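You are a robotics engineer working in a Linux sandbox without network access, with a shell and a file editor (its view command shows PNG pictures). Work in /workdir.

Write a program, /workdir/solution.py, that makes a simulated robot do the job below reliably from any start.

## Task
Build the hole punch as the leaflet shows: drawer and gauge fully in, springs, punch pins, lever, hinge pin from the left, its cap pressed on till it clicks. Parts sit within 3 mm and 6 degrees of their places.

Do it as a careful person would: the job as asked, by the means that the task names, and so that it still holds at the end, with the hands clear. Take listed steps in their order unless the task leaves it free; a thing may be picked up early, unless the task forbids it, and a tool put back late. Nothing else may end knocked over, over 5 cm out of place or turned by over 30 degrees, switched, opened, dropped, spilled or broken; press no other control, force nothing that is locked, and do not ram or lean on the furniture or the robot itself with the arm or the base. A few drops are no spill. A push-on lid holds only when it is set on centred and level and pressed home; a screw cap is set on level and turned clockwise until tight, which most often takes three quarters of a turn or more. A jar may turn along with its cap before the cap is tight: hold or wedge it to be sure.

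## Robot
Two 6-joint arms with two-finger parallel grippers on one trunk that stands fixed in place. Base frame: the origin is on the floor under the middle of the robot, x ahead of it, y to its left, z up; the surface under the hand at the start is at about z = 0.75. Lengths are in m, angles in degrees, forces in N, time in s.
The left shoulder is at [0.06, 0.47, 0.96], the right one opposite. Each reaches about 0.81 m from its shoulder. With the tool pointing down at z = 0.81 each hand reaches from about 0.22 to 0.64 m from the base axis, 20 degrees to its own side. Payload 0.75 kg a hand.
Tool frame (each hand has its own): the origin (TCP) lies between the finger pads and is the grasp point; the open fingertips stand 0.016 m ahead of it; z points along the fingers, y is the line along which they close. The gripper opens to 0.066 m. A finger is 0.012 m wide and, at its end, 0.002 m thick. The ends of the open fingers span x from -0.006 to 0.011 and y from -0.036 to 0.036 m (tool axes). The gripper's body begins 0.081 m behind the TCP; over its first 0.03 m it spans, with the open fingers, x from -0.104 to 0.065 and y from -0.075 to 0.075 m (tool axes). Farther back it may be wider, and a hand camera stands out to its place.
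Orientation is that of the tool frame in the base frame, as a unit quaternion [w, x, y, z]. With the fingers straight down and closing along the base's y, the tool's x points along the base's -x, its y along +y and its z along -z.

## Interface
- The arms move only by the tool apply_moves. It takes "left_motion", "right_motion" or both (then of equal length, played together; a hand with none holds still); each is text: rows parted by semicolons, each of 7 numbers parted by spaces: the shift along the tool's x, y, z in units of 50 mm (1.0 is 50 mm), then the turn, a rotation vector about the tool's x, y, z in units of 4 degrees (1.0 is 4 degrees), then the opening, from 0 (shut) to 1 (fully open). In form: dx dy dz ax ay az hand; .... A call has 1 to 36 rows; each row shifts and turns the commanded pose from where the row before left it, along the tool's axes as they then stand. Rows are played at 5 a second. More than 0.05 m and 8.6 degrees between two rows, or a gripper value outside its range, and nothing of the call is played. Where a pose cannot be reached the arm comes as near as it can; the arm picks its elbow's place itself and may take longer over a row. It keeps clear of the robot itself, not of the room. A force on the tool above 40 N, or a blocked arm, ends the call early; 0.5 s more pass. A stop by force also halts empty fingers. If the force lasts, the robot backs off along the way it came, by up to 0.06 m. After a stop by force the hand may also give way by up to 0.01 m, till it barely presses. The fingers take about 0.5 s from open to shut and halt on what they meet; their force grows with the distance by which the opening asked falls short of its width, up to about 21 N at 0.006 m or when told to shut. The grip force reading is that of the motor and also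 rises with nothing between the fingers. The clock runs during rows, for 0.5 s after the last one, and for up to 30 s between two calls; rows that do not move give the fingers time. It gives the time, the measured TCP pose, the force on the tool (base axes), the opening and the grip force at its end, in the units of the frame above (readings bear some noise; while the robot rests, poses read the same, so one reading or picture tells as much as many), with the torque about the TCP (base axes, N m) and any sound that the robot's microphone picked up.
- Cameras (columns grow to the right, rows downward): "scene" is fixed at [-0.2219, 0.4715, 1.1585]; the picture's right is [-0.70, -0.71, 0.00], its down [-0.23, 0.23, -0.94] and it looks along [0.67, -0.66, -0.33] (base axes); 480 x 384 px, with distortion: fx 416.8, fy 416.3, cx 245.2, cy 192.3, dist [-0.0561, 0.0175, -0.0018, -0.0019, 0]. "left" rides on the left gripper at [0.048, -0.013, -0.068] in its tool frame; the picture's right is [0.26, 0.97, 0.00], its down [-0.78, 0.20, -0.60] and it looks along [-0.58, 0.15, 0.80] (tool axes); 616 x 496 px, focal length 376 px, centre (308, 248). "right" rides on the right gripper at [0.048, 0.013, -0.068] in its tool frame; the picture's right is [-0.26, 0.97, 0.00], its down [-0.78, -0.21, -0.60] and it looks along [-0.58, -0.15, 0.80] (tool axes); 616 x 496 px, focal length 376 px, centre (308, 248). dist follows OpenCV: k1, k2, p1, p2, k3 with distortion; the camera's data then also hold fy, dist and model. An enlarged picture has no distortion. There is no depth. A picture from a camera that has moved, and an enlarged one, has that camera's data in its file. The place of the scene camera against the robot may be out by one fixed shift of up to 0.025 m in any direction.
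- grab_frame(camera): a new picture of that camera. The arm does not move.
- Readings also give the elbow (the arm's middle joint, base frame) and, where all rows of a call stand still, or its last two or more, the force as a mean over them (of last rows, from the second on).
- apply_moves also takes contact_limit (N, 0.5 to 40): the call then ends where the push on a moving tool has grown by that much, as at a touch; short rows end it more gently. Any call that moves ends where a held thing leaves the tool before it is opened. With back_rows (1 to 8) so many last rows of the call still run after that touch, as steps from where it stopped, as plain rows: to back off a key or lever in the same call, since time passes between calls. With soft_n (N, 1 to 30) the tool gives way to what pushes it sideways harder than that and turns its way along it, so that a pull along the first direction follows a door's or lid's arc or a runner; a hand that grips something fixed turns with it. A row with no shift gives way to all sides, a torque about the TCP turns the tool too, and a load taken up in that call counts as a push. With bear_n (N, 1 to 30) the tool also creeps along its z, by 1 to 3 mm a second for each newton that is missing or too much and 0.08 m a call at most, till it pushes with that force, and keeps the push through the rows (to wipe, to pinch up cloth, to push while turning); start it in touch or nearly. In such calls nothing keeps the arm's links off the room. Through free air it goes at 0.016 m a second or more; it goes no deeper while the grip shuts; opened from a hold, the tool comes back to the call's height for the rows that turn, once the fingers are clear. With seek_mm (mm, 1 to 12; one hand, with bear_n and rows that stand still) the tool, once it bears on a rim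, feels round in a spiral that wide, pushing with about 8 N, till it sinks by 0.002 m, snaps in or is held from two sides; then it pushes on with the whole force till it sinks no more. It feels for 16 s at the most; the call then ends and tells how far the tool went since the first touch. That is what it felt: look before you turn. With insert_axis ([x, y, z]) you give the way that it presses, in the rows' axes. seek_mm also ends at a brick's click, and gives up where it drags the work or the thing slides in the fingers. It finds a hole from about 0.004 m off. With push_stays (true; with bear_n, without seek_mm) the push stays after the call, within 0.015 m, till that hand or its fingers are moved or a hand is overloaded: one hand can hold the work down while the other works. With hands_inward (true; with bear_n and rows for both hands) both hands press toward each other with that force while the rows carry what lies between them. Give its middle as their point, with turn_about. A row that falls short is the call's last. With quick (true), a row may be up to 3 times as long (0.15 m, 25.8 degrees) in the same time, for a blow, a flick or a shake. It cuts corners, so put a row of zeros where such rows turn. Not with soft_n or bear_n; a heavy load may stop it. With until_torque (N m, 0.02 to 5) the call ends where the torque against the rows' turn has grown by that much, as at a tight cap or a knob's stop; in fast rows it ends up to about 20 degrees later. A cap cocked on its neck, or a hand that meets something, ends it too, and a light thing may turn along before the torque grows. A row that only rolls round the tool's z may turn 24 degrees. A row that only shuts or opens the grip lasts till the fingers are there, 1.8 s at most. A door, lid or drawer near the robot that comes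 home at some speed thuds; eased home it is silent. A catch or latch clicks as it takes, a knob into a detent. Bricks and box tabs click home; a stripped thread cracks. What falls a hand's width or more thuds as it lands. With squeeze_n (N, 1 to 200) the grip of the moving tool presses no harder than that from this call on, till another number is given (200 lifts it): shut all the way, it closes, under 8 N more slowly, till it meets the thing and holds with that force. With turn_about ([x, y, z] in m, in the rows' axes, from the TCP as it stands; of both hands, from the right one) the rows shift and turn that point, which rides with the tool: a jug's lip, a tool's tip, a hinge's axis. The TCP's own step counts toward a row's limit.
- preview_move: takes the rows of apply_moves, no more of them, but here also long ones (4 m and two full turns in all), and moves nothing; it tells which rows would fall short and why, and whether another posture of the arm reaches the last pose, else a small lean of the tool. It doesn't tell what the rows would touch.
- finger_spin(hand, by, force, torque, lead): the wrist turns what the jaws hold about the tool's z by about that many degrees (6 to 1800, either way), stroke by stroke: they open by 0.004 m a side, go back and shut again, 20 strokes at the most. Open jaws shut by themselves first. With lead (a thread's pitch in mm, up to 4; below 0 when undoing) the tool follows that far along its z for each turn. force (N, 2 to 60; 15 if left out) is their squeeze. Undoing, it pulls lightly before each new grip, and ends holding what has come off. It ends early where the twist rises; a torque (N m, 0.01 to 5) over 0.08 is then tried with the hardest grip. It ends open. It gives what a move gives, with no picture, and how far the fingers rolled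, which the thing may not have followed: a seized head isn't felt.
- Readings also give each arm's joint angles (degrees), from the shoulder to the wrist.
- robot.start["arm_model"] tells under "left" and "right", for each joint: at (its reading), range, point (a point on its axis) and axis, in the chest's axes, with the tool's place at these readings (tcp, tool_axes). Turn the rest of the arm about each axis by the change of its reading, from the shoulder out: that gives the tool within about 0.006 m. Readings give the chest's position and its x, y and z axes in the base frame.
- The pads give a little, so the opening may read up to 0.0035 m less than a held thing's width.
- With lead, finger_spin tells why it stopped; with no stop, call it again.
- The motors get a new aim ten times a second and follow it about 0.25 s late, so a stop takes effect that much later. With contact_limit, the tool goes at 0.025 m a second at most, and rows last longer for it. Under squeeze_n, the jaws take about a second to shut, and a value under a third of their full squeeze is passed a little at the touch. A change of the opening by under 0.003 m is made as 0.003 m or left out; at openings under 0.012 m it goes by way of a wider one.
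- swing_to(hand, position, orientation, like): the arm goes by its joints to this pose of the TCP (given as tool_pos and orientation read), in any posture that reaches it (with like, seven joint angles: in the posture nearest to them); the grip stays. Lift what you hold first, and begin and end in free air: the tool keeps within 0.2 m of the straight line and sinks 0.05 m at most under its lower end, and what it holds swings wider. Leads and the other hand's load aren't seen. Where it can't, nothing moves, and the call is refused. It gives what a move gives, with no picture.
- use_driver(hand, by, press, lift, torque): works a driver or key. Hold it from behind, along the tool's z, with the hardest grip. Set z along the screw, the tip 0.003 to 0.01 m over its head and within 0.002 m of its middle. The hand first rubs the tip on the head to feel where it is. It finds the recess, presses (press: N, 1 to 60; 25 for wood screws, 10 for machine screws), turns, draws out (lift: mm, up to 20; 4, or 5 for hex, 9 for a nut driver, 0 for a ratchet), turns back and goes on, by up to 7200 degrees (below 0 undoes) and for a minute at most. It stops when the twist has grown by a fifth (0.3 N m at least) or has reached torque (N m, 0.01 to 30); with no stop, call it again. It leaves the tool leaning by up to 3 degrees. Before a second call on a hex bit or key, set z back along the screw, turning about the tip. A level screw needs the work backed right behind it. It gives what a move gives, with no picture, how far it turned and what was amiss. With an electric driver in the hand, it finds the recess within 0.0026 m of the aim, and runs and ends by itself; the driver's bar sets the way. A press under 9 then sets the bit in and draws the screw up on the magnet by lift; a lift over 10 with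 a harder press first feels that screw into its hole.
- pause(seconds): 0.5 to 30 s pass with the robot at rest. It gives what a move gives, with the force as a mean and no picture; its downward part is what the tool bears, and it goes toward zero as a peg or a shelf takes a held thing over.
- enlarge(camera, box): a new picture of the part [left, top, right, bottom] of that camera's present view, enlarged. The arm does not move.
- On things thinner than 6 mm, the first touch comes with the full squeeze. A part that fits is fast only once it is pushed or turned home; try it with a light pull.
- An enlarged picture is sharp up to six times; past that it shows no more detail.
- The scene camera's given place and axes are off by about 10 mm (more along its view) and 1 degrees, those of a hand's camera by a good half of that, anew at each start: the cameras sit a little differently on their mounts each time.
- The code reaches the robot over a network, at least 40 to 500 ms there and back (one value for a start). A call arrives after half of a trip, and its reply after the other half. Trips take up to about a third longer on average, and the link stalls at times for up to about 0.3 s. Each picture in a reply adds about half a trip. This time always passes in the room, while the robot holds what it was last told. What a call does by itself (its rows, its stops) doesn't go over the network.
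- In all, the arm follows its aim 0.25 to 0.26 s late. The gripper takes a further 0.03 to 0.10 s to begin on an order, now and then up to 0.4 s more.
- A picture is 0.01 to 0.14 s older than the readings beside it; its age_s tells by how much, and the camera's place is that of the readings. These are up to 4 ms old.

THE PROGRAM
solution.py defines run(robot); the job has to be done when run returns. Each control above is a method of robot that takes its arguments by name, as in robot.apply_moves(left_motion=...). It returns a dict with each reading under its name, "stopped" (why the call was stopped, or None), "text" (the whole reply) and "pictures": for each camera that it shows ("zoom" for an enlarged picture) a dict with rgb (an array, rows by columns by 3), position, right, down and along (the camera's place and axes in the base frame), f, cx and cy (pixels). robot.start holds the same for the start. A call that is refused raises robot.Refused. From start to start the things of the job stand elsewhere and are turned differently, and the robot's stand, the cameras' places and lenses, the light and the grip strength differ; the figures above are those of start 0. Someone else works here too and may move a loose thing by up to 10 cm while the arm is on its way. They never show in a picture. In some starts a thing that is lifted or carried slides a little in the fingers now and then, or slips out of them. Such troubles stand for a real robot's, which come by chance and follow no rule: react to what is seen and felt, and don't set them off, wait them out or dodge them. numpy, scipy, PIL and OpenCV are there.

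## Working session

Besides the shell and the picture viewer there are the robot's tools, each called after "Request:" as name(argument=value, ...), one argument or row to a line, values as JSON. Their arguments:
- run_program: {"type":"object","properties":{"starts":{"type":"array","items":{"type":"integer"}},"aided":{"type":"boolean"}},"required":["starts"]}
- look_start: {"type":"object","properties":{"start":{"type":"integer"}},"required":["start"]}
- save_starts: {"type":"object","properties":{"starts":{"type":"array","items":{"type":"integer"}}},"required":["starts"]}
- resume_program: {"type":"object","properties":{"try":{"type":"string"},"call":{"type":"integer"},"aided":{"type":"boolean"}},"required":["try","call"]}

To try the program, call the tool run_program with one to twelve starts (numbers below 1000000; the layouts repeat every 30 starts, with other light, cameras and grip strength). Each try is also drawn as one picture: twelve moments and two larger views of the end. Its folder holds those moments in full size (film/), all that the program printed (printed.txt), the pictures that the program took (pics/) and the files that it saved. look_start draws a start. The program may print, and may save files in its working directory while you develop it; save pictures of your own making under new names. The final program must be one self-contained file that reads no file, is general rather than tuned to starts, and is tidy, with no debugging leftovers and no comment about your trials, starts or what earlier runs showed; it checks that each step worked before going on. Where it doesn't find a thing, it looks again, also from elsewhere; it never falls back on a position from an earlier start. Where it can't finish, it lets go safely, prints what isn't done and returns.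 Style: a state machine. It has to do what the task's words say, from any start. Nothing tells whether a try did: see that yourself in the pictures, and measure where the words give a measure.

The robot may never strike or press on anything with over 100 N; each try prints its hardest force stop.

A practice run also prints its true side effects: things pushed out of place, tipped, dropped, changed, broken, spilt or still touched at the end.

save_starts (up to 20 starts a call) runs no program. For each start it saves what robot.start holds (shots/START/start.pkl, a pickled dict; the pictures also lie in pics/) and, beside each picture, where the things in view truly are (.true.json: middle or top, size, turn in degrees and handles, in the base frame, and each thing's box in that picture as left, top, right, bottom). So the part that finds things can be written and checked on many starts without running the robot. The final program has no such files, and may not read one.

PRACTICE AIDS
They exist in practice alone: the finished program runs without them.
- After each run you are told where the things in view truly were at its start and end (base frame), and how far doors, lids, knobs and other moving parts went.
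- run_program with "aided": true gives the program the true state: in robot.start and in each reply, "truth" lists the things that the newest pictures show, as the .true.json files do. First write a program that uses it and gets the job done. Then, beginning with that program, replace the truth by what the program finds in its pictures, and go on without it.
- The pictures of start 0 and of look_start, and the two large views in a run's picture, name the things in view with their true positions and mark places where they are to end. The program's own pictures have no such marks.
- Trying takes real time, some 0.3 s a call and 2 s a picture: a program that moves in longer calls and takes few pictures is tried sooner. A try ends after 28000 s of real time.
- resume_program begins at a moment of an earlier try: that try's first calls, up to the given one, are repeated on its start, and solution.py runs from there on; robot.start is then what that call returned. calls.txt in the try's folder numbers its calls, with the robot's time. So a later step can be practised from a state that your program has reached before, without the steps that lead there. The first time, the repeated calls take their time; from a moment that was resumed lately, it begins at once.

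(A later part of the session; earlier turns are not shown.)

```bash
cd /workdir && cat src/c_models.py src/f_belief.py
```

```text
# ---------------------------------------------------------------- the things of the job

def make_board():
    s = Shape().box((-120, 160), (-345, 345), (-12, 0), bevel=0.6)
    s.box((152, 160), (-345, 345), (0, 15.4), bevel=0.6)
    s.box((-75, 75), (-85, 85), (0, 1))
    s.box((101, 123), (-195, -105), (0, 17.7), bevel=0.6)
    s.box((108, 122), (-290, -266), (0, 6), bevel=0.6)
    s.box((9, 105.5), (253, 261), (0, 8), bevel=0.6).box((9, 105.5), (289, 297), (0, 8), bevel=0.6)
    for y in (125, 175):
        s.draw(circle(3.6, (112, -y), 12), 17.7)
        s.lathe([(0, 3.5), (6, 3.5)], (105, y), sides=16)
    for y in (-303, -223):
        s.box((50, 70), (y - 4, y + 4), (0, 9.8), bevel=0.5)
        for x in (54, 63.3):
            s.box((x, x + 2.7), (y - 4, y + 4), (9.8, 12.8), bevel=0.5)
    return s.finish(1.0)


def make_base():
    s = Shape().box((-57.7, 57.7), (-61.6, 61.6), (1, 3.5), bevel=0.3).box((-58, 58), (-62, 62), (3.5, 20), bevel=1.5)
    for k in (-1, 1):
        s.box((3, 36), (k * 24, k * 46), (24, 41), bevel=0.8).box((25, 36), (k * 24, k * 46), (20, 25), bevel=0.8)
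        s.lathe([(41, 9), (44.9, 9)], (14, k * 35)).draw(circle(7.5, (14, k * 35)), 44.91)
        s.box((29, 58), (k * 52, k * 56), (20, 87), bevel=0.8).box((29, 58), (k * 45, k * 52), (61, 67), bevel=0.8)
        for x in ((29, 33.5), (54.5, 58)):
            s.box(x, (k * 45, k * 52), (67, 72.7), bevel=0.8)
        s.draw(circle(3.05, (44, 78.1), 16), k * 56, 1, k).draw(circle(3.05, (44, 78.1), 16), k * 52, 1, -k)
    s.draw(rectangle((-1.9, 29.9), (3.6, 16)), -62, 1, -1).draw(rectangle((-40, -28), (8.4, 16.2)), 62, 1, 1)
    return s.finish()


def make_drawer():
    s = Shape().box((0, 119), (-15.3, 15.3), (0, 10.6), bevel=0.8).draw(rectangle((2.1, 116.4), (-13.4, 13.4)), 10.6)
    return s.box((-2.65, 0), (-17.95, 17.95), (-1, 14), bevel=0.8).box((-18, -2.65), (-6.9, 6.9), (-1.4, 16.6), bevel=1.5).finish()


def make_gauge():
    return Shape().box((0, 100), (-5.65, 5.65), (0, 7.3), bevel=0.6).box((-12, 0), (-9.2, 9.2), (0, 22.7), bevel=1.5).finish()


def make_spring():
    return Shape().lathe([(0, 6.35), (17.4, 6.35)], bevel=0.7).draw(circle(4.7), 17.4).finish()


def make_pin():
    return Shape().lathe([(0, 7), (7, 7)]).lathe([(-34.5, 3), (0, 3)]).finish()


def make_lever():
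    s = Shape().lathe([(-51.5, 6.95), (51.5, 6.95)], axis=1, bevel=0.5).box((-10, 9.7), (-51.5, 51.5), (-10.85, -6.85), bevel=0.8)
    wing = np.vstack([[(-9, 44.2)], circle(5.45, (-40.5, 38.75), 16, 0)[4:8], [(-53.8, 25.4)]])
    handle = np.vstack([[(-50, 25.1)], circle(8.1, (-91.9, 17), 16, 0)[4:9]])
    for outline in (wing, handle):
        s.prism(np.vstack([outline, outline * [1, -1]]), (-10.85, -6.85), bevel=0.8)
    for k in (-1, 1):
        s.box((-91.9, -5.5), (k * 22.2, k * 25.1), (-6.85, 0.7), bevel=0.8).draw(circle(2.9, sides=16), k * 51.5, 1, k)
    return s.finish()


def octagonal(profile):
    """An eight-sided solid along x from pairs of level and width across the flats."""
    return Shape().solid(np.vstack([layer(octagon(width), level, 0) for level, width in profile]))


def make_hinge_pin():
    s = octagonal([(-11.7, 10.8), (-10.9, 12.05), (0, 12.05)])
    return s.lathe([(0, 2.47), (121.5, 2.47), (124.5, 1.1)], axis=0, creases=False).draw(circle(1.1, sides=8), 124.5, 0).finish()


def make_cap():
    return octagonal([(-15.9, 10.2), (-14.3, 12.05), (0, 12.05)]).draw(octagon(6), 0, 0).finish()


def make_leaflet():
    return Shape().prism([(172, -12), (385, 255), (400, 255), (400, -12)], (-260, 260), axis=1).finish(8)


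@functools.lru_cache(maxsize=200)
def make_fingers(gap_mm, whole_hand=False):
    """The fingers in the tool's frame; the whole hand has the gripper's body and the camera as well."""
    s = Shape()
    for k in (-1, 1):
        def sides(z):
            return k * (gap_mm / 2 + 0.08 + 0.0974 * (16 - z)), k * (gap_mm / 2 + 1.8 + 0.4365 * (16 - z))

        s.solid([(x, y, z) for z in (16, -38) for x in (-0.9 - 0.357 * (16 - z), 9.1 + 0.193 * (16 - z)) for y in sides(z)])
        s.lines = [line for line in s.lines if s.corners[list(line[:2]), 2].max() > 0 or whole_hand]
        knee = [(19.5, -38), (12.5, -39)] + list(circle(8.5, (18, -48.84), 16)[[2, 1, 0, 15, 14, 13, 12]])
        s.solid([(x, y, z) for x, z in knee for y in (sides(z)[0], sides(-38)[1])], edges=whole_hand)
        s.box((-20, 20), (k * (gap_mm / 2 + 7), sides(-38)[1]), (-81, -38 if whole_hand else -57), edges=whole_hand)
    if whole_hand:
        s.box((-30, 45), (-75, 75), (-190, -81)).box((-104, 65), (-45, 45), (-150, -81)).box((32, 64), (-30, 30), (-81, -60))
    return s.finish(3 if whole_hand else 0.5)


BOARD, BASE, LEAFLET = make_board(), make_base(), make_leaflet()
TABLE = Shape().box((-400, 600), (-800, 800), (-40, -12)).finish(100)
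PLATFORM = Shape().box((-300, 185), (-600, 600), (700, 840)).finish(100)


class Grip:
    """A way to hold a part: the point between the fingertips, the closing line and the way of the fingers.

    With no width it is a way to push the part with the edge of the shut fingertips.
    """
    PINCH, NAIL = np.array([4, 0, 12]) * MM, np.array([-0.9, 0, 16]) * MM

    def __init__(self, point, closing, approach, width, leans, cost=0.0, for_fitting=True):
        self.point, self.closing, self.approach = np.array(point) * MM, unit(closing), unit(approach)
        self.width, self.leans, self.cost, self.for_fitting = width * MM, leans, cost, for_fitting
        self.touch = self.PINCH if width else self.NAIL

    def tool(self, lean):
        """The tool's pose in the part's frame, leaning toward its camera by so many degrees."""
        axes = np.c_[np.cross(self.closing, self.approach), self.closing, self.approach] @ turn(Y * -lean * DEG)
        return pose(self.point - axes @ self.touch, axes)


class Kind:
    """A sort of part: its shape, the ways it can lie and the ways it can be held.

    Round ones have an axis; end_for_end turns round one whose two ends look much the same.
    """

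    def __init__(self, shape, weight_centre, undersides, grips, axis=None, end_for_end=None):
        self.shape, self.grips, self.axis, self.end_for_end = shape, grips, axis, end_for_end
        self.centre = np.array(weight_centre) * MM
        self.rests = [self._resting(unit(down)) for down in undersides]
        self.long = shape.radius > 0.04

    def _resting(self, down):
        """The pose in which the part lies on that side, its weight's centre over the origin."""
        planes = ConvexHull(self.shape.corners).equations
        depth = -(planes[:, :3] @ self.centre + planes[:, 3])
        face = np.argmax(planes[:, :3] @ down / depth)
        normal = planes[face, :3]
        rotation = turn(X * np.pi) @ turn_onto(normal, Z) if normal[2] > 0.5 else turn_onto(normal, -Z)
        return pose(Z * depth[face] - rotation @ self.centre, rotation)

    def spins(self):
        """The turns about its axis that leave a part looking the same."""
        return [np.eye(4)] if self.axis is None else [pose(rotation=turn(self.axis * a * DEG)) for a in range(0, 360, 15)]

    def levelled(self, place):
        """The same pose of a round part, spun so that its y lies level."""
        side = np.cross(Z, place[:3, :3] @ (Z if self.axis is None else self.axis))
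        if self.axis is not Z or np.linalg.norm(side) < 0.2:
            return place
        local = place[:3, :3].T @ unit(side)
        return place @ pose(rotation=turn(self.axis * np.arctan2(np.cross(Y, local) @ self.axis, local @ Y)))


def both_ways(point, closing, approach, width, leans, **options):
    return [Grip(point, closing * k, approach, width, leans, **options) for k in (1, -1)]


USUAL_LEANS, ANY_LEAN = (20, 28, 12, 36), (0, 15, -15, 30)
DRAWER = Kind(make_drawer(), (48, 0, 4), [-Z, Z, Y, -Y],
              [Grip((72, 0, 7.5), Y, -Z, 30.7, USUAL_LEANS)] + both_ways((50, 0, 7.5), Y, -Z, 30.7, ANY_LEAN, for_fitting=False),
              end_for_end=at(118, 0, 0, 180))
GAUGE = Kind(make_gauge(), (25, 0, 7), [-Z, Y, -Y],
             [Grip((64, 0, 6), Y, -Z, 11.3, USUAL_LEANS)] + both_ways((28, 0, 6), Y, -Z, 11.3, ANY_LEAN, for_fitting=False)
             + both_ways((-6, 0, 17), X, -Z, 12, (-40, 50), for_fitting=False, cost=20), end_for_end=at(94, 0, 0, 180))
SPRING = Kind(make_spring(), (0, 0, 9), [-Z, X],
              [Grip((0, 0, 11.5), Y, -Z, 13, USUAL_LEANS + (5, -45, -52)), Grip((-2.5, 0, 12.5), Y, -Z, 13, USUAL_LEANS, cost=8)], axis=Z)
PIN = Kind(make_pin(), (0, 0, -7), [-Z, X, Z], [Grip((0, 0, 3), Y, -Z, 14, USUAL_LEANS + (5, -15, -30, -45, -52))], axis=Z)
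LEVER = Kind(make_lever(), (-25, 0, -6), [-Z], both_ways((-24, 0, -0.5), Y, -Z, 50.2, (12, 20, 4, 28, -10, -20)))
HINGE_PIN = Kind(make_hinge_pin(), (30, 0, 0), [-Z],
                 [Grip((-7, 0, -1), Y, -Z, 12, USUAL_LEANS)] + both_ways((30, 0, 0), Y, -Z, 5, ANY_LEAN, for_fitting=False),
                 axis=X, end_for_end=at(112.8, 0, 0, 180))
CAP = Kind(make_cap(), (-8.5, 0, 0), [-Z, X, -X],
           [Grip((-10, 0, 0.5), Y, -Z, 12, USUAL_LEANS + (50, 60)), Grip((-5, 0, 0.5), -Y, -Z, 12, (50,), for_fitting=False)],
           axis=X, end_for_end=at(-15.9, 0, 0, 180))


class Seat:
    """A part's place on the base and its way in. Distances are millimetres short of the place.

    The tip leads, and meets an opening at each of the mouths. Within the slack the part counts as home;
    that is measured at its mark, which stays in sight.
    """

    def __init__(self, kind, place, way, tip, mouths, let_go, slack, push=None, rests_on=()):
        self.kind, self.pose, self.way, self.tip = kind, place, way, np.array(tip) * MM
        self.mouths, self.let_go, self.slack = np.array(mouths) * MM, let_go * MM, slack * MM
        self.push, self.rests_on = push, rests_on
        self.mark = push.point if push else kind.shape.middle

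    def short(self, distance):
        return moved(self.pose, -self.way * distance)

    def spin_of(self, place):
        """How a round part at that place is spun about its axis, against the seat."""
        if self.kind.axis is None:
            return np.eye(3)
        rotation = self.pose[:3, :3].T @ place[:3, :3]
        return turn_onto(rotation @ self.kind.axis, self.kind.axis) @ rotation

    def misfit(self, place, point):
        """How far a point of the part is short of its place and off its way, and the part's tilt in degrees."""
        away = apply(place, point) - apply(self.pose, point)
        tilt = turn_vector((self.pose[:3, :3] @ self.spin_of(place)).T @ place[:3, :3])
        return -away @ self.way, np.linalg.norm(np.cross(away, self.way)), np.linalg.norm(tilt) / DEG


def push_at(x, z, leans):
    return Grip((x, 0, z), Y, -Z, 0, leans)


LOW_PUSH, FLAT_PUSH = (32, 27, 38, 23), (80, 72, 60, 45, 30)
SEATS = {
    "drawer": Seat(DRAWER, at(14, -62, 4.8, 90), Y, (119, 0, 5), [119], 87, 1.5, push_at(-18, 8, LOW_PUSH)),
    "gauge": Seat(GAUGE, at(-34, 62, 8.6, -90), -Y, (100, 0, 3.6), [100], 77, 1.5, push_at(-12, 7, LOW_PUSH)),
    "left spring": Seat(SPRING, at(14, 35, 41), -Z, (0, 0, 0), [3.7], 0.3, 2),
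    "right spring": Seat(SPRING, at(14, -35, 41), -Z, (0, 0, 0), [3.7], 0.3, 2),
    "left pin": Seat(PIN, at(14, 35, 59), -Z, (0, 0, -34.5), [34.5, 16.5], 2, 2.2, rests_on=["left spring"]),
    "right pin": Seat(PIN, at(14, -35, 59), -Z, (0, 0, -34.5), [34.5, 16.5], 2, 2.2, rests_on=["right spring"]),
    "lever": Seat(LEVER, at(44, 0, 78), -Z, (0, 0, -10), [19.8, 5.5], 0.3, 1.5),
    "hinge pin": Seat(HINGE_PIN, at(44, 56, 78, -90), -Y, (124.5, 0, 0), [124.5, 120, 16.5], 1, 3,
                      push_at(-11.7, 0, FLAT_PUSH), rests_on=["lever"]),
    "cap": Seat(CAP, at(44, -56.5, 78, 90), Y, (0, 0, 0), [12], 2.2, 1.8, push_at(-15.9, 0, FLAT_PUSH), rests_on=["hinge pin"]),
}


# ---------------------------------------------------------------- what is known about all poses

class Belief:
    """A Kalman filter over a tree of poses. The root is the parts board, its origin under the punch."""

    def __init__(self):
        self.local, self.parent, self.slot = {}, {}, {}
        self.offsets, self.readings = {}, {}
        self.covariance = np.zeros((0, 0))

    def put(self, name, parent, local, covariance):
        """Enters a pose, or starts it afresh."""
        if name not in self.slot:
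            self.slot[name] = slice(len(self.covariance), len(self.covariance) + 6)
            self.covariance = np.pad(self.covariance, (0, 6))
        self.local[name], self.parent[name] = local, parent
        slot = self.slot[name]
        self.covariance[slot], self.covariance[:, slot] = 0, 0
        self.covariance[slot, slot] = covariance

    def put_arm(self, hand, shoulder, joints, mount):
        self.put(f"{hand} shoulder", "stand", shoulder, spread(4, 0.7))
        self.put(f"{hand} joints", f"{hand} shoulder", forward(joints), np.diag((np.array([2, 2, 2, 4, 4, 4]) * DEG) ** 2))
        self.put(hand, f"{hand} joints", np.eye(4), PLAY)
        self.put(f"{hand} camera", hand, mount, spread([4, 4, 8], 0.7))
        self.offsets[f"{hand} joints"], self.readings[f"{hand} joints"] = np.zeros(6), joints

    def read_joints(self, hand, joints):
        """Follows an arm. What the readings miss fades and grows anew as the joints travel."""
        name, slot = f"{hand} joints", self.slot[hand]
        kept = np.exp(-np.linalg.norm(joints - self.readings[name]) / PLAY_SPAN)
        self.readings[name], self.local[name] = joints, forward(joints + self.offsets[name])
        self.local[hand] = between(np.eye(4), self.local[hand], kept)
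        self.covariance[slot] *= kept
        self.covariance[:, slot] *= kept
        self.loosen(hand, PLAY * (1 - kept ** 2))

    def loosen(self, name, covariance):
        self.covariance[self.slot[name], self.slot[name]] += covariance

    def world(self, name):
        return np.eye(4) if name is None else self.world(self.parent[name]) @ self.local[name]

    def joints_for(self, hand, tool):
        """The joint readings at which the tool truly has this pose; takes arrays of poses too."""
        return backward(inverse(self.world(f"{hand} shoulder")) @ tool @ inverse(self.local[hand])) - self.offsets[f"{hand} joints"]

    def tool_at(self, hand, joints):
        return self.world(f"{hand} shoulder") @ forward(joints + self.offsets[f"{hand} joints"]) @ self.local[hand]

    def _sway(self, name, seen_from):
        """How a pose moves, along its own axes and against another one, with each unknown."""
        sway, back = np.zeros((6, len(self.covariance))), inverse(self.world(name))
        for link, sign in ((name, 1), (seen_from, -1)):
            while link is not None:
                twists = joint_twists(self.readings[link] + self.offsets[link]) if link in self.offsets else np.eye(6)
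                sway[:, self.slot[link]] += sign * lever_of(back @ self.world(link)) @ twists
                link = self.parent[link]
        return sway

    def doubt(self, name, seen_from=None):
        sway = self._sway(name, seen_from)
        return sway @ self.covariance @ sway.T

    def correct(self, name, seen_from, place, covariance, prior):
        """Takes in a pose and its covariance that were found, against another pose, from that prior."""
        sway, weight = self._sway(name, seen_from), np.linalg.inv(prior)
        gain = self.covariance @ sway.T @ weight
        relative = inverse(self.world(seen_from)) @ place
        slack = (np.eye(6) - sway @ gain) @ difference(self.world(name), place)
        for share in (0, 1, 1):
            step = gain @ (difference(self.world(name), self.world(seen_from) @ relative) - share * slack)
            for link, slot in self.slot.items():
                if link in self.offsets:
                    self.offsets[link] = self.offsets[link] + step[slot]
                    self.local[link] = forward(self.readings[link] + self.offsets[link])
                else:
                    self.local[link] = stepped(self.local[link], step[slot])
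        self.covariance -= gain @ (prior - covariance) @ gain.T
        self.covariance = (self.covariance + self.covariance.T) / 2

    def assume(self, name, seen_from, place, covariance):
        """Takes in what follows from a touch: the pose is there, within that covariance."""
        prior = self.doubt(name, seen_from) + spread(0.01, 0.01)
        trust = prior @ np.linalg.inv(prior + covariance)
        now = self.world(name)
        self.correct(name, seen_from, stepped(now, trust @ difference(now, place)), prior - trust @ prior, prior)

    def attach(self, name, parent):
        """From now on the pose rides with another one."""
        change, slot = np.eye(len(self.covariance)), self.slot[name]
        change[slot] = self._sway(name, parent)
        self.local[name], self.parent[name] = inverse(self.world(parent)) @ self.world(name), parent
        self.covariance = change @ self.covariance @ change.T


PLAY, PLAY_SPAN = spread(0.9, 0.25), 30 * DEG
```

```bash
cd /workdir && cat src/g_arm.py src/a_geometry.py
```

```text
# ---------------------------------------------------------------- moving the arms

FULL_GAP = 0.066
CAMERA_PLACES = {"left": (0.048, -0.013, -0.068), "right": (0.048, 0.013, -0.068)}
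STIFFNESS = np.array([70, 230, 200, 10, 50, 10])


def pose_from(position, quaternion):
    return pose(position, Rotation.from_quat(np.roll(quaternion, -1)).as_matrix())


def camera_pose(picture):
    return pose(picture["position"], Rotation.from_matrix(np.c_[picture["right"], picture["down"], picture["along"]]).as_matrix())


class Arm:
    """One arm's readings, and the aim that its rows have built up."""

    def __init__(self, start, hand):
        self.hand = hand
        self.shoulder = pose(np.add(start["chest position"], start["arm_model"][hand]["point"][1]))
        self.misread, self.drag = np.zeros(3), np.ones(6)
        self.read(start)
        self.aim, self.opening = self.joints, self.gap
        self.mount = pose(CAMERA_PLACES[hand], self.told[:3, :3].T @ camera_pose(start["pictures"][hand])[:3, :3])

    def read(self, reply):
        self.told = pose_from(reply[f"{self.hand}_tool_pos"], reply[f"{self.hand}_orientation"])
        self.joints = backward(inverse(self.shoulder) @ moved(self.told, self.misread))
        self.gap, self.force = reply[f"{self.hand}_finger_gap"], np.array(reply[f"{self.hand}_force"])

    def read_camera(self, picture):
        """A picture tells the pose more finely than the readings, which are brought into line with it."""
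        tool = camera_pose(picture) @ inverse(self.mount)
        self.joints = backward(inverse(self.shoulder) @ tool)
        self.misread += 0.4 * np.clip(tool[:3, 3] - self.told[:3, 3] - self.misread, -MM, MM)

    def lead(self, joints):
        sag, friction = sag_and_friction(joints)
        return sag, friction * self.drag

    def resting_aim(self, joints=None):
        joints = self.joints if joints is None else joints
        return joints + self.lead(joints)[0]

    def sliding_aims(self, path):
        """Aims that carry the joints along a path against weight and friction."""
        padded = np.vstack([self.joints, self.joints, path, path[-1]])
        way = np.tanh((padded[3:] - padded[:-3]) / (0.04 * DEG))
        sag, friction = self.lead(path)
        aims = path + sag + friction * way
        return np.vstack([aims, aims[-1], aims[-1], aims[-1]]), way[-1]

    def learn(self, target, way):
        """Where a free move has ended tells where the robot's aim truly lies, and how strong the friction is."""
        short = target - self.joints
        self.aim = self.aim - 0.35 * short / max(1, np.abs(short).max() / (2 * DEG))
        sliding = np.clip(short, -0.3 * DEG, 0.3 * DEG) * (np.abs(way) > 0.9)
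        self.drag = np.clip(self.drag + 0.05 * sliding * way / self.lead(target)[1], 0.6, 1.7)

    def rows(self, aims, openings):
        tools, rows = forward(np.vstack([self.aim, aims])), []
        for before, after, opening in zip(tools, tools[1:], openings):
            step = difference(before, after)
            numbers = np.r_[step[:3] / 0.05, step[3:] / (4 * DEG), np.clip(opening / FULL_GAP, 0, 1)]
            rows.append(" ".join(f"{number:.6f}" for number in numbers))
        return ";".join(rows)


def timed(path, pace):
    """Spreads a path of joint angles over rows, easing in and out; pace is a share of the top speed."""
    legs = [np.linspace(a, b, int(np.abs(b - a).max() / (3 * DEG)) + 1, endpoint=False) for a, b in zip(path, path[1:])]
    path = np.vstack([*legs, path[-1]])
    tools = forward(path)
    steps = np.array([size_of(difference(a, b)) for a, b in zip(tools, tools[1:])])
    cost = np.maximum((steps / [42, 7]).max(1), np.abs(np.diff(path, axis=0)).max(1) / (9 * DEG)) / pace
    clock = np.r_[0, np.cumsum(cost + 1e-9)]
    count = int(np.ceil(clock[-1])) + 2
    speed = np.minimum(1, np.minimum(np.arange(count) + 1, count - np.arange(count)) / 3 + 0.17)
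    times = np.cumsum(speed) / speed.sum() * clock[-1]
    return np.array([np.interp(times, clock, column) for column in path.T]).T


class Mover:
    """Sends rows to the robot and keeps the belief in step with the readings."""

    def __init__(self, robot, belief):
        self.robot, self.belief = robot, belief
        self.arms = {hand: Arm(robot.start, hand) for hand in HANDS}
        self.clicked = False

    def take(self, reply):
        for hand, arm in self.arms.items():
            arm.read(reply)
            self.belief.read_joints(hand, arm.joints)
        return self.listen(reply)

    def listen(self, reply):
        sounds = " ".join(line for line in reply["text"].splitlines() if line.startswith("heard"))
        self.clicked = self.clicked or "snap" in sounds or "click" in sounds
        return reply

    def anchor(self, hand):
        """Sets the robot's aim outright to where the arm stands, so that the rows count from a known pose."""
        arm = self.arms[hand]
        arm.aim = arm.resting_aim()
        aim = arm.shoulder @ forward(arm.aim)
        try:
            self.take(self.robot.swing_to(hand=hand, position=aim[:3, 3].tolist(),
                                          orientation=np.roll(Rotation.from_matrix(aim[:3, :3]).as_quat(), 1).tolist()))
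        except self.robot.Refused:
            pass

    def play(self, aims, openings=None):
        """Plays aims for one or both hands. Gives the reason if the robot stopped short."""
        count = max(len(a) for a in aims.values())
        openings = {hand: np.atleast_1d((openings or {}).get(hand, self.arms[hand].opening)) for hand in aims}
        for first in range(0, count, 36):
            index = np.arange(first, min(count, first + 36))
            reason = self._send({hand: [np.take(it[hand], index, 0, mode="clip") for it in (aims, openings)] for hand in aims})
            if reason:
                for hand in aims:
                    self.anchor(hand)
                return reason
        return None

    def _send(self, motions):
        try:
            reply = self.robot.apply_moves(**{f"{hand}_motion": self.arms[hand].rows(*motion) for hand, motion in motions.items()})
        except self.robot.Refused as refusal:
            return f"refused: {refusal}"
        for hand, (aims, openings) in motions.items():
            self.arms[hand].aim, self.arms[hand].opening = aims[-1], openings[-1]
        return self.take(reply)["stopped"] or next((key for key in reply if "out of reach" in key), None)

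    def follow(self, hand, path, pace=1.0, opening=None, free=True):
        """Moves along a path of joint angles and comes to rest at its end."""
        arm = self.arms[hand]
        path = timed(np.vstack([arm.joints, path]), pace)
        aims, way = arm.sliding_aims(path)
        reason = self.play({hand: np.vstack([aims, arm.resting_aim(path[-1])])}, None if opening is None else {hand: opening})
        if free and not reason:
            arm.learn(path[-1], way)
        return reason

    def line_to(self, hand, tool, start=None):
        """Joint angles along the straight way to a pose of the tool."""
        start = self.belief.world(hand) if start is None else start
        step = difference(start, tool)
        count = int(max(size_of(step)) / 10) + 1
        return self.belief.joints_for(hand, np.array([stepped(start, step * (k + 1) / count) for k in range(count)]))

    def glide(self, hand, tool, pace=0.3, opening=None, free=True):
        return self.follow(hand, self.line_to(hand, tool), pace, opening, free)

    def settle(self, hand, tool, within, point=Grip.PINCH, pace=0.15):
        """Brings a point of the tool to its place within so many millimetres, as far as the readings tell."""
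        for _ in range(3):
            shift, angle = size_of(difference(self.belief.world(hand) @ pose(point), tool @ pose(point)))
            reason = (shift > within or angle > within) and self.glide(hand, tool, pace)
            if reason:
                return reason
        return None

    def set_opening(self, hand, opening, rows=1):
        """Opens or shuts the fingers, over several rows for a gentle touch."""
        arm = self.arms[hand]
        openings = np.linspace(min(arm.opening, arm.gap + 0.006), opening, rows + 1)[1:]
        return self.play({hand: [arm.aim] * (rows + 4)}, {hand: openings})


"""Builds the hole punch with two arms, guided by the hand cameras.

Every thing is described by a small solid model. Its edges are fitted to the pictures, which gives
the pose of the cameras over the parts board and the pose of each part, lying or held.
Poses are 4 x 4 matrices in metres; the models are written in millimetres.
"""
import collections
import functools
import heapq
import itertools

import cv2
import numpy as np
from scipy.spatial import ConvexHull
from scipy.spatial.transform import Rotation

MM = 0.001
DEG = np.pi / 180
X, Y, Z = np.eye(3)
HANDS = ("left", "right")


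# ---------------------------------------------------------------- geometry

def unit(v):
    v = np.asarray(v, float)
    return v / (np.linalg.norm(v, axis=-1, keepdims=True) + 1e-12)


def skew(v):
    return np.array([[0, -v[2], v[1]], [v[2], 0, -v[0]], [-v[1], v[0], 0]])


def turn(vector):
    """Rotation matrix of a rotation vector."""
    angle = np.sqrt(np.dot(vector, vector))
    k = skew(vector)
    if angle < 1e-9:
        return np.eye(3) + k
    return np.eye(3) + np.sin(angle) / angle * k + (1 - np.cos(angle)) / angle ** 2 * k @ k


def turn_vector(rotation):
    return cv2.Rodrigues(np.ascontiguousarray(rotation))[0].ravel() if np.trace(rotation) < 2.99 else 0.5 * np.array(
        [rotation[2, 1] - rotation[1, 2], rotation[0, 2] - rotation[2, 0], rotation[1, 0] - rotation[0, 1]])


def turn_onto(a, b):
    """The shortest rotation that takes direction a to direction b."""
    axis = np.cross(a, b)
    return turn(unit(axis) * np.arctan2(np.linalg.norm(axis), np.dot(a, b)))


def pose(position=(0, 0, 0), rotation=None):
    m = np.eye(4)
    m[:3, 3] = position
    if rotation is not None:
        m[:3, :3] = rotation
    return m


def at(x=0.0, y=0.0, z=0.0, yaw=0.0):
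    """A pose from millimetres and a turn about z in degrees."""
    return pose(np.array([x, y, z]) * MM, turn(Z * yaw * DEG))


def inverse(m):
    return pose(-m[:3, :3].T @ m[:3, 3], m[:3, :3].T)


def moved(m, shift):
    return pose(m[:3, 3] + shift, m[:3, :3])


def apply(m, points):
    return np.asarray(points) @ m[:3, :3].T + m[:3, 3]


def stepped(m, step):
    """The pose after a shift and a turn along its own axes."""
    return m @ pose(step[:3], turn(step[3:]))


def turned_about(m, point, rotation):
    return pose(point + rotation @ (m[:3, 3] - point), rotation @ m[:3, :3])


def difference(a, b):
    """The step, along the axes of a, that leads from a to b."""
    d = inverse(a) @ b
    return np.r_[d[:3, 3], turn_vector(d[:3, :3])]


def between(a, b, share):
    return stepped(a, difference(a, b) * share)


def spread(shift_mm, turn_deg, frame=None):
    """Covariance of a pose's step, from errors along the axes of a frame given relative to that pose."""
    sigma = np.r_[np.ones(3) * shift_mm * MM, np.ones(3) * turn_deg * DEG]
    lever = np.eye(6) if frame is None else lever_of(frame)
    return lever @ np.diag(sigma ** 2) @ lever.T


def lever_of(frame):
    """Turns a small step along a frame's own axes into the same motion along the outer axes."""
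    lever = np.zeros((6, 6))
    lever[:3, :3] = lever[3:, 3:] = frame[:3, :3]
    lever[:3, 3:] = skew(frame[:3, 3]) @ frame[:3, :3]
    return lever


def size_of(step):
    """Millimetres and degrees of a step."""
    return np.linalg.norm(step[:3]) / MM, np.linalg.norm(step[3:]) / DEG


def yaw_of(direction):
    return np.arctan2(direction[1], direction[0]) / DEG


def angle_between(a, b):
    return np.arccos(np.clip(unit(a) @ unit(b), -1, 1)) / DEG
```

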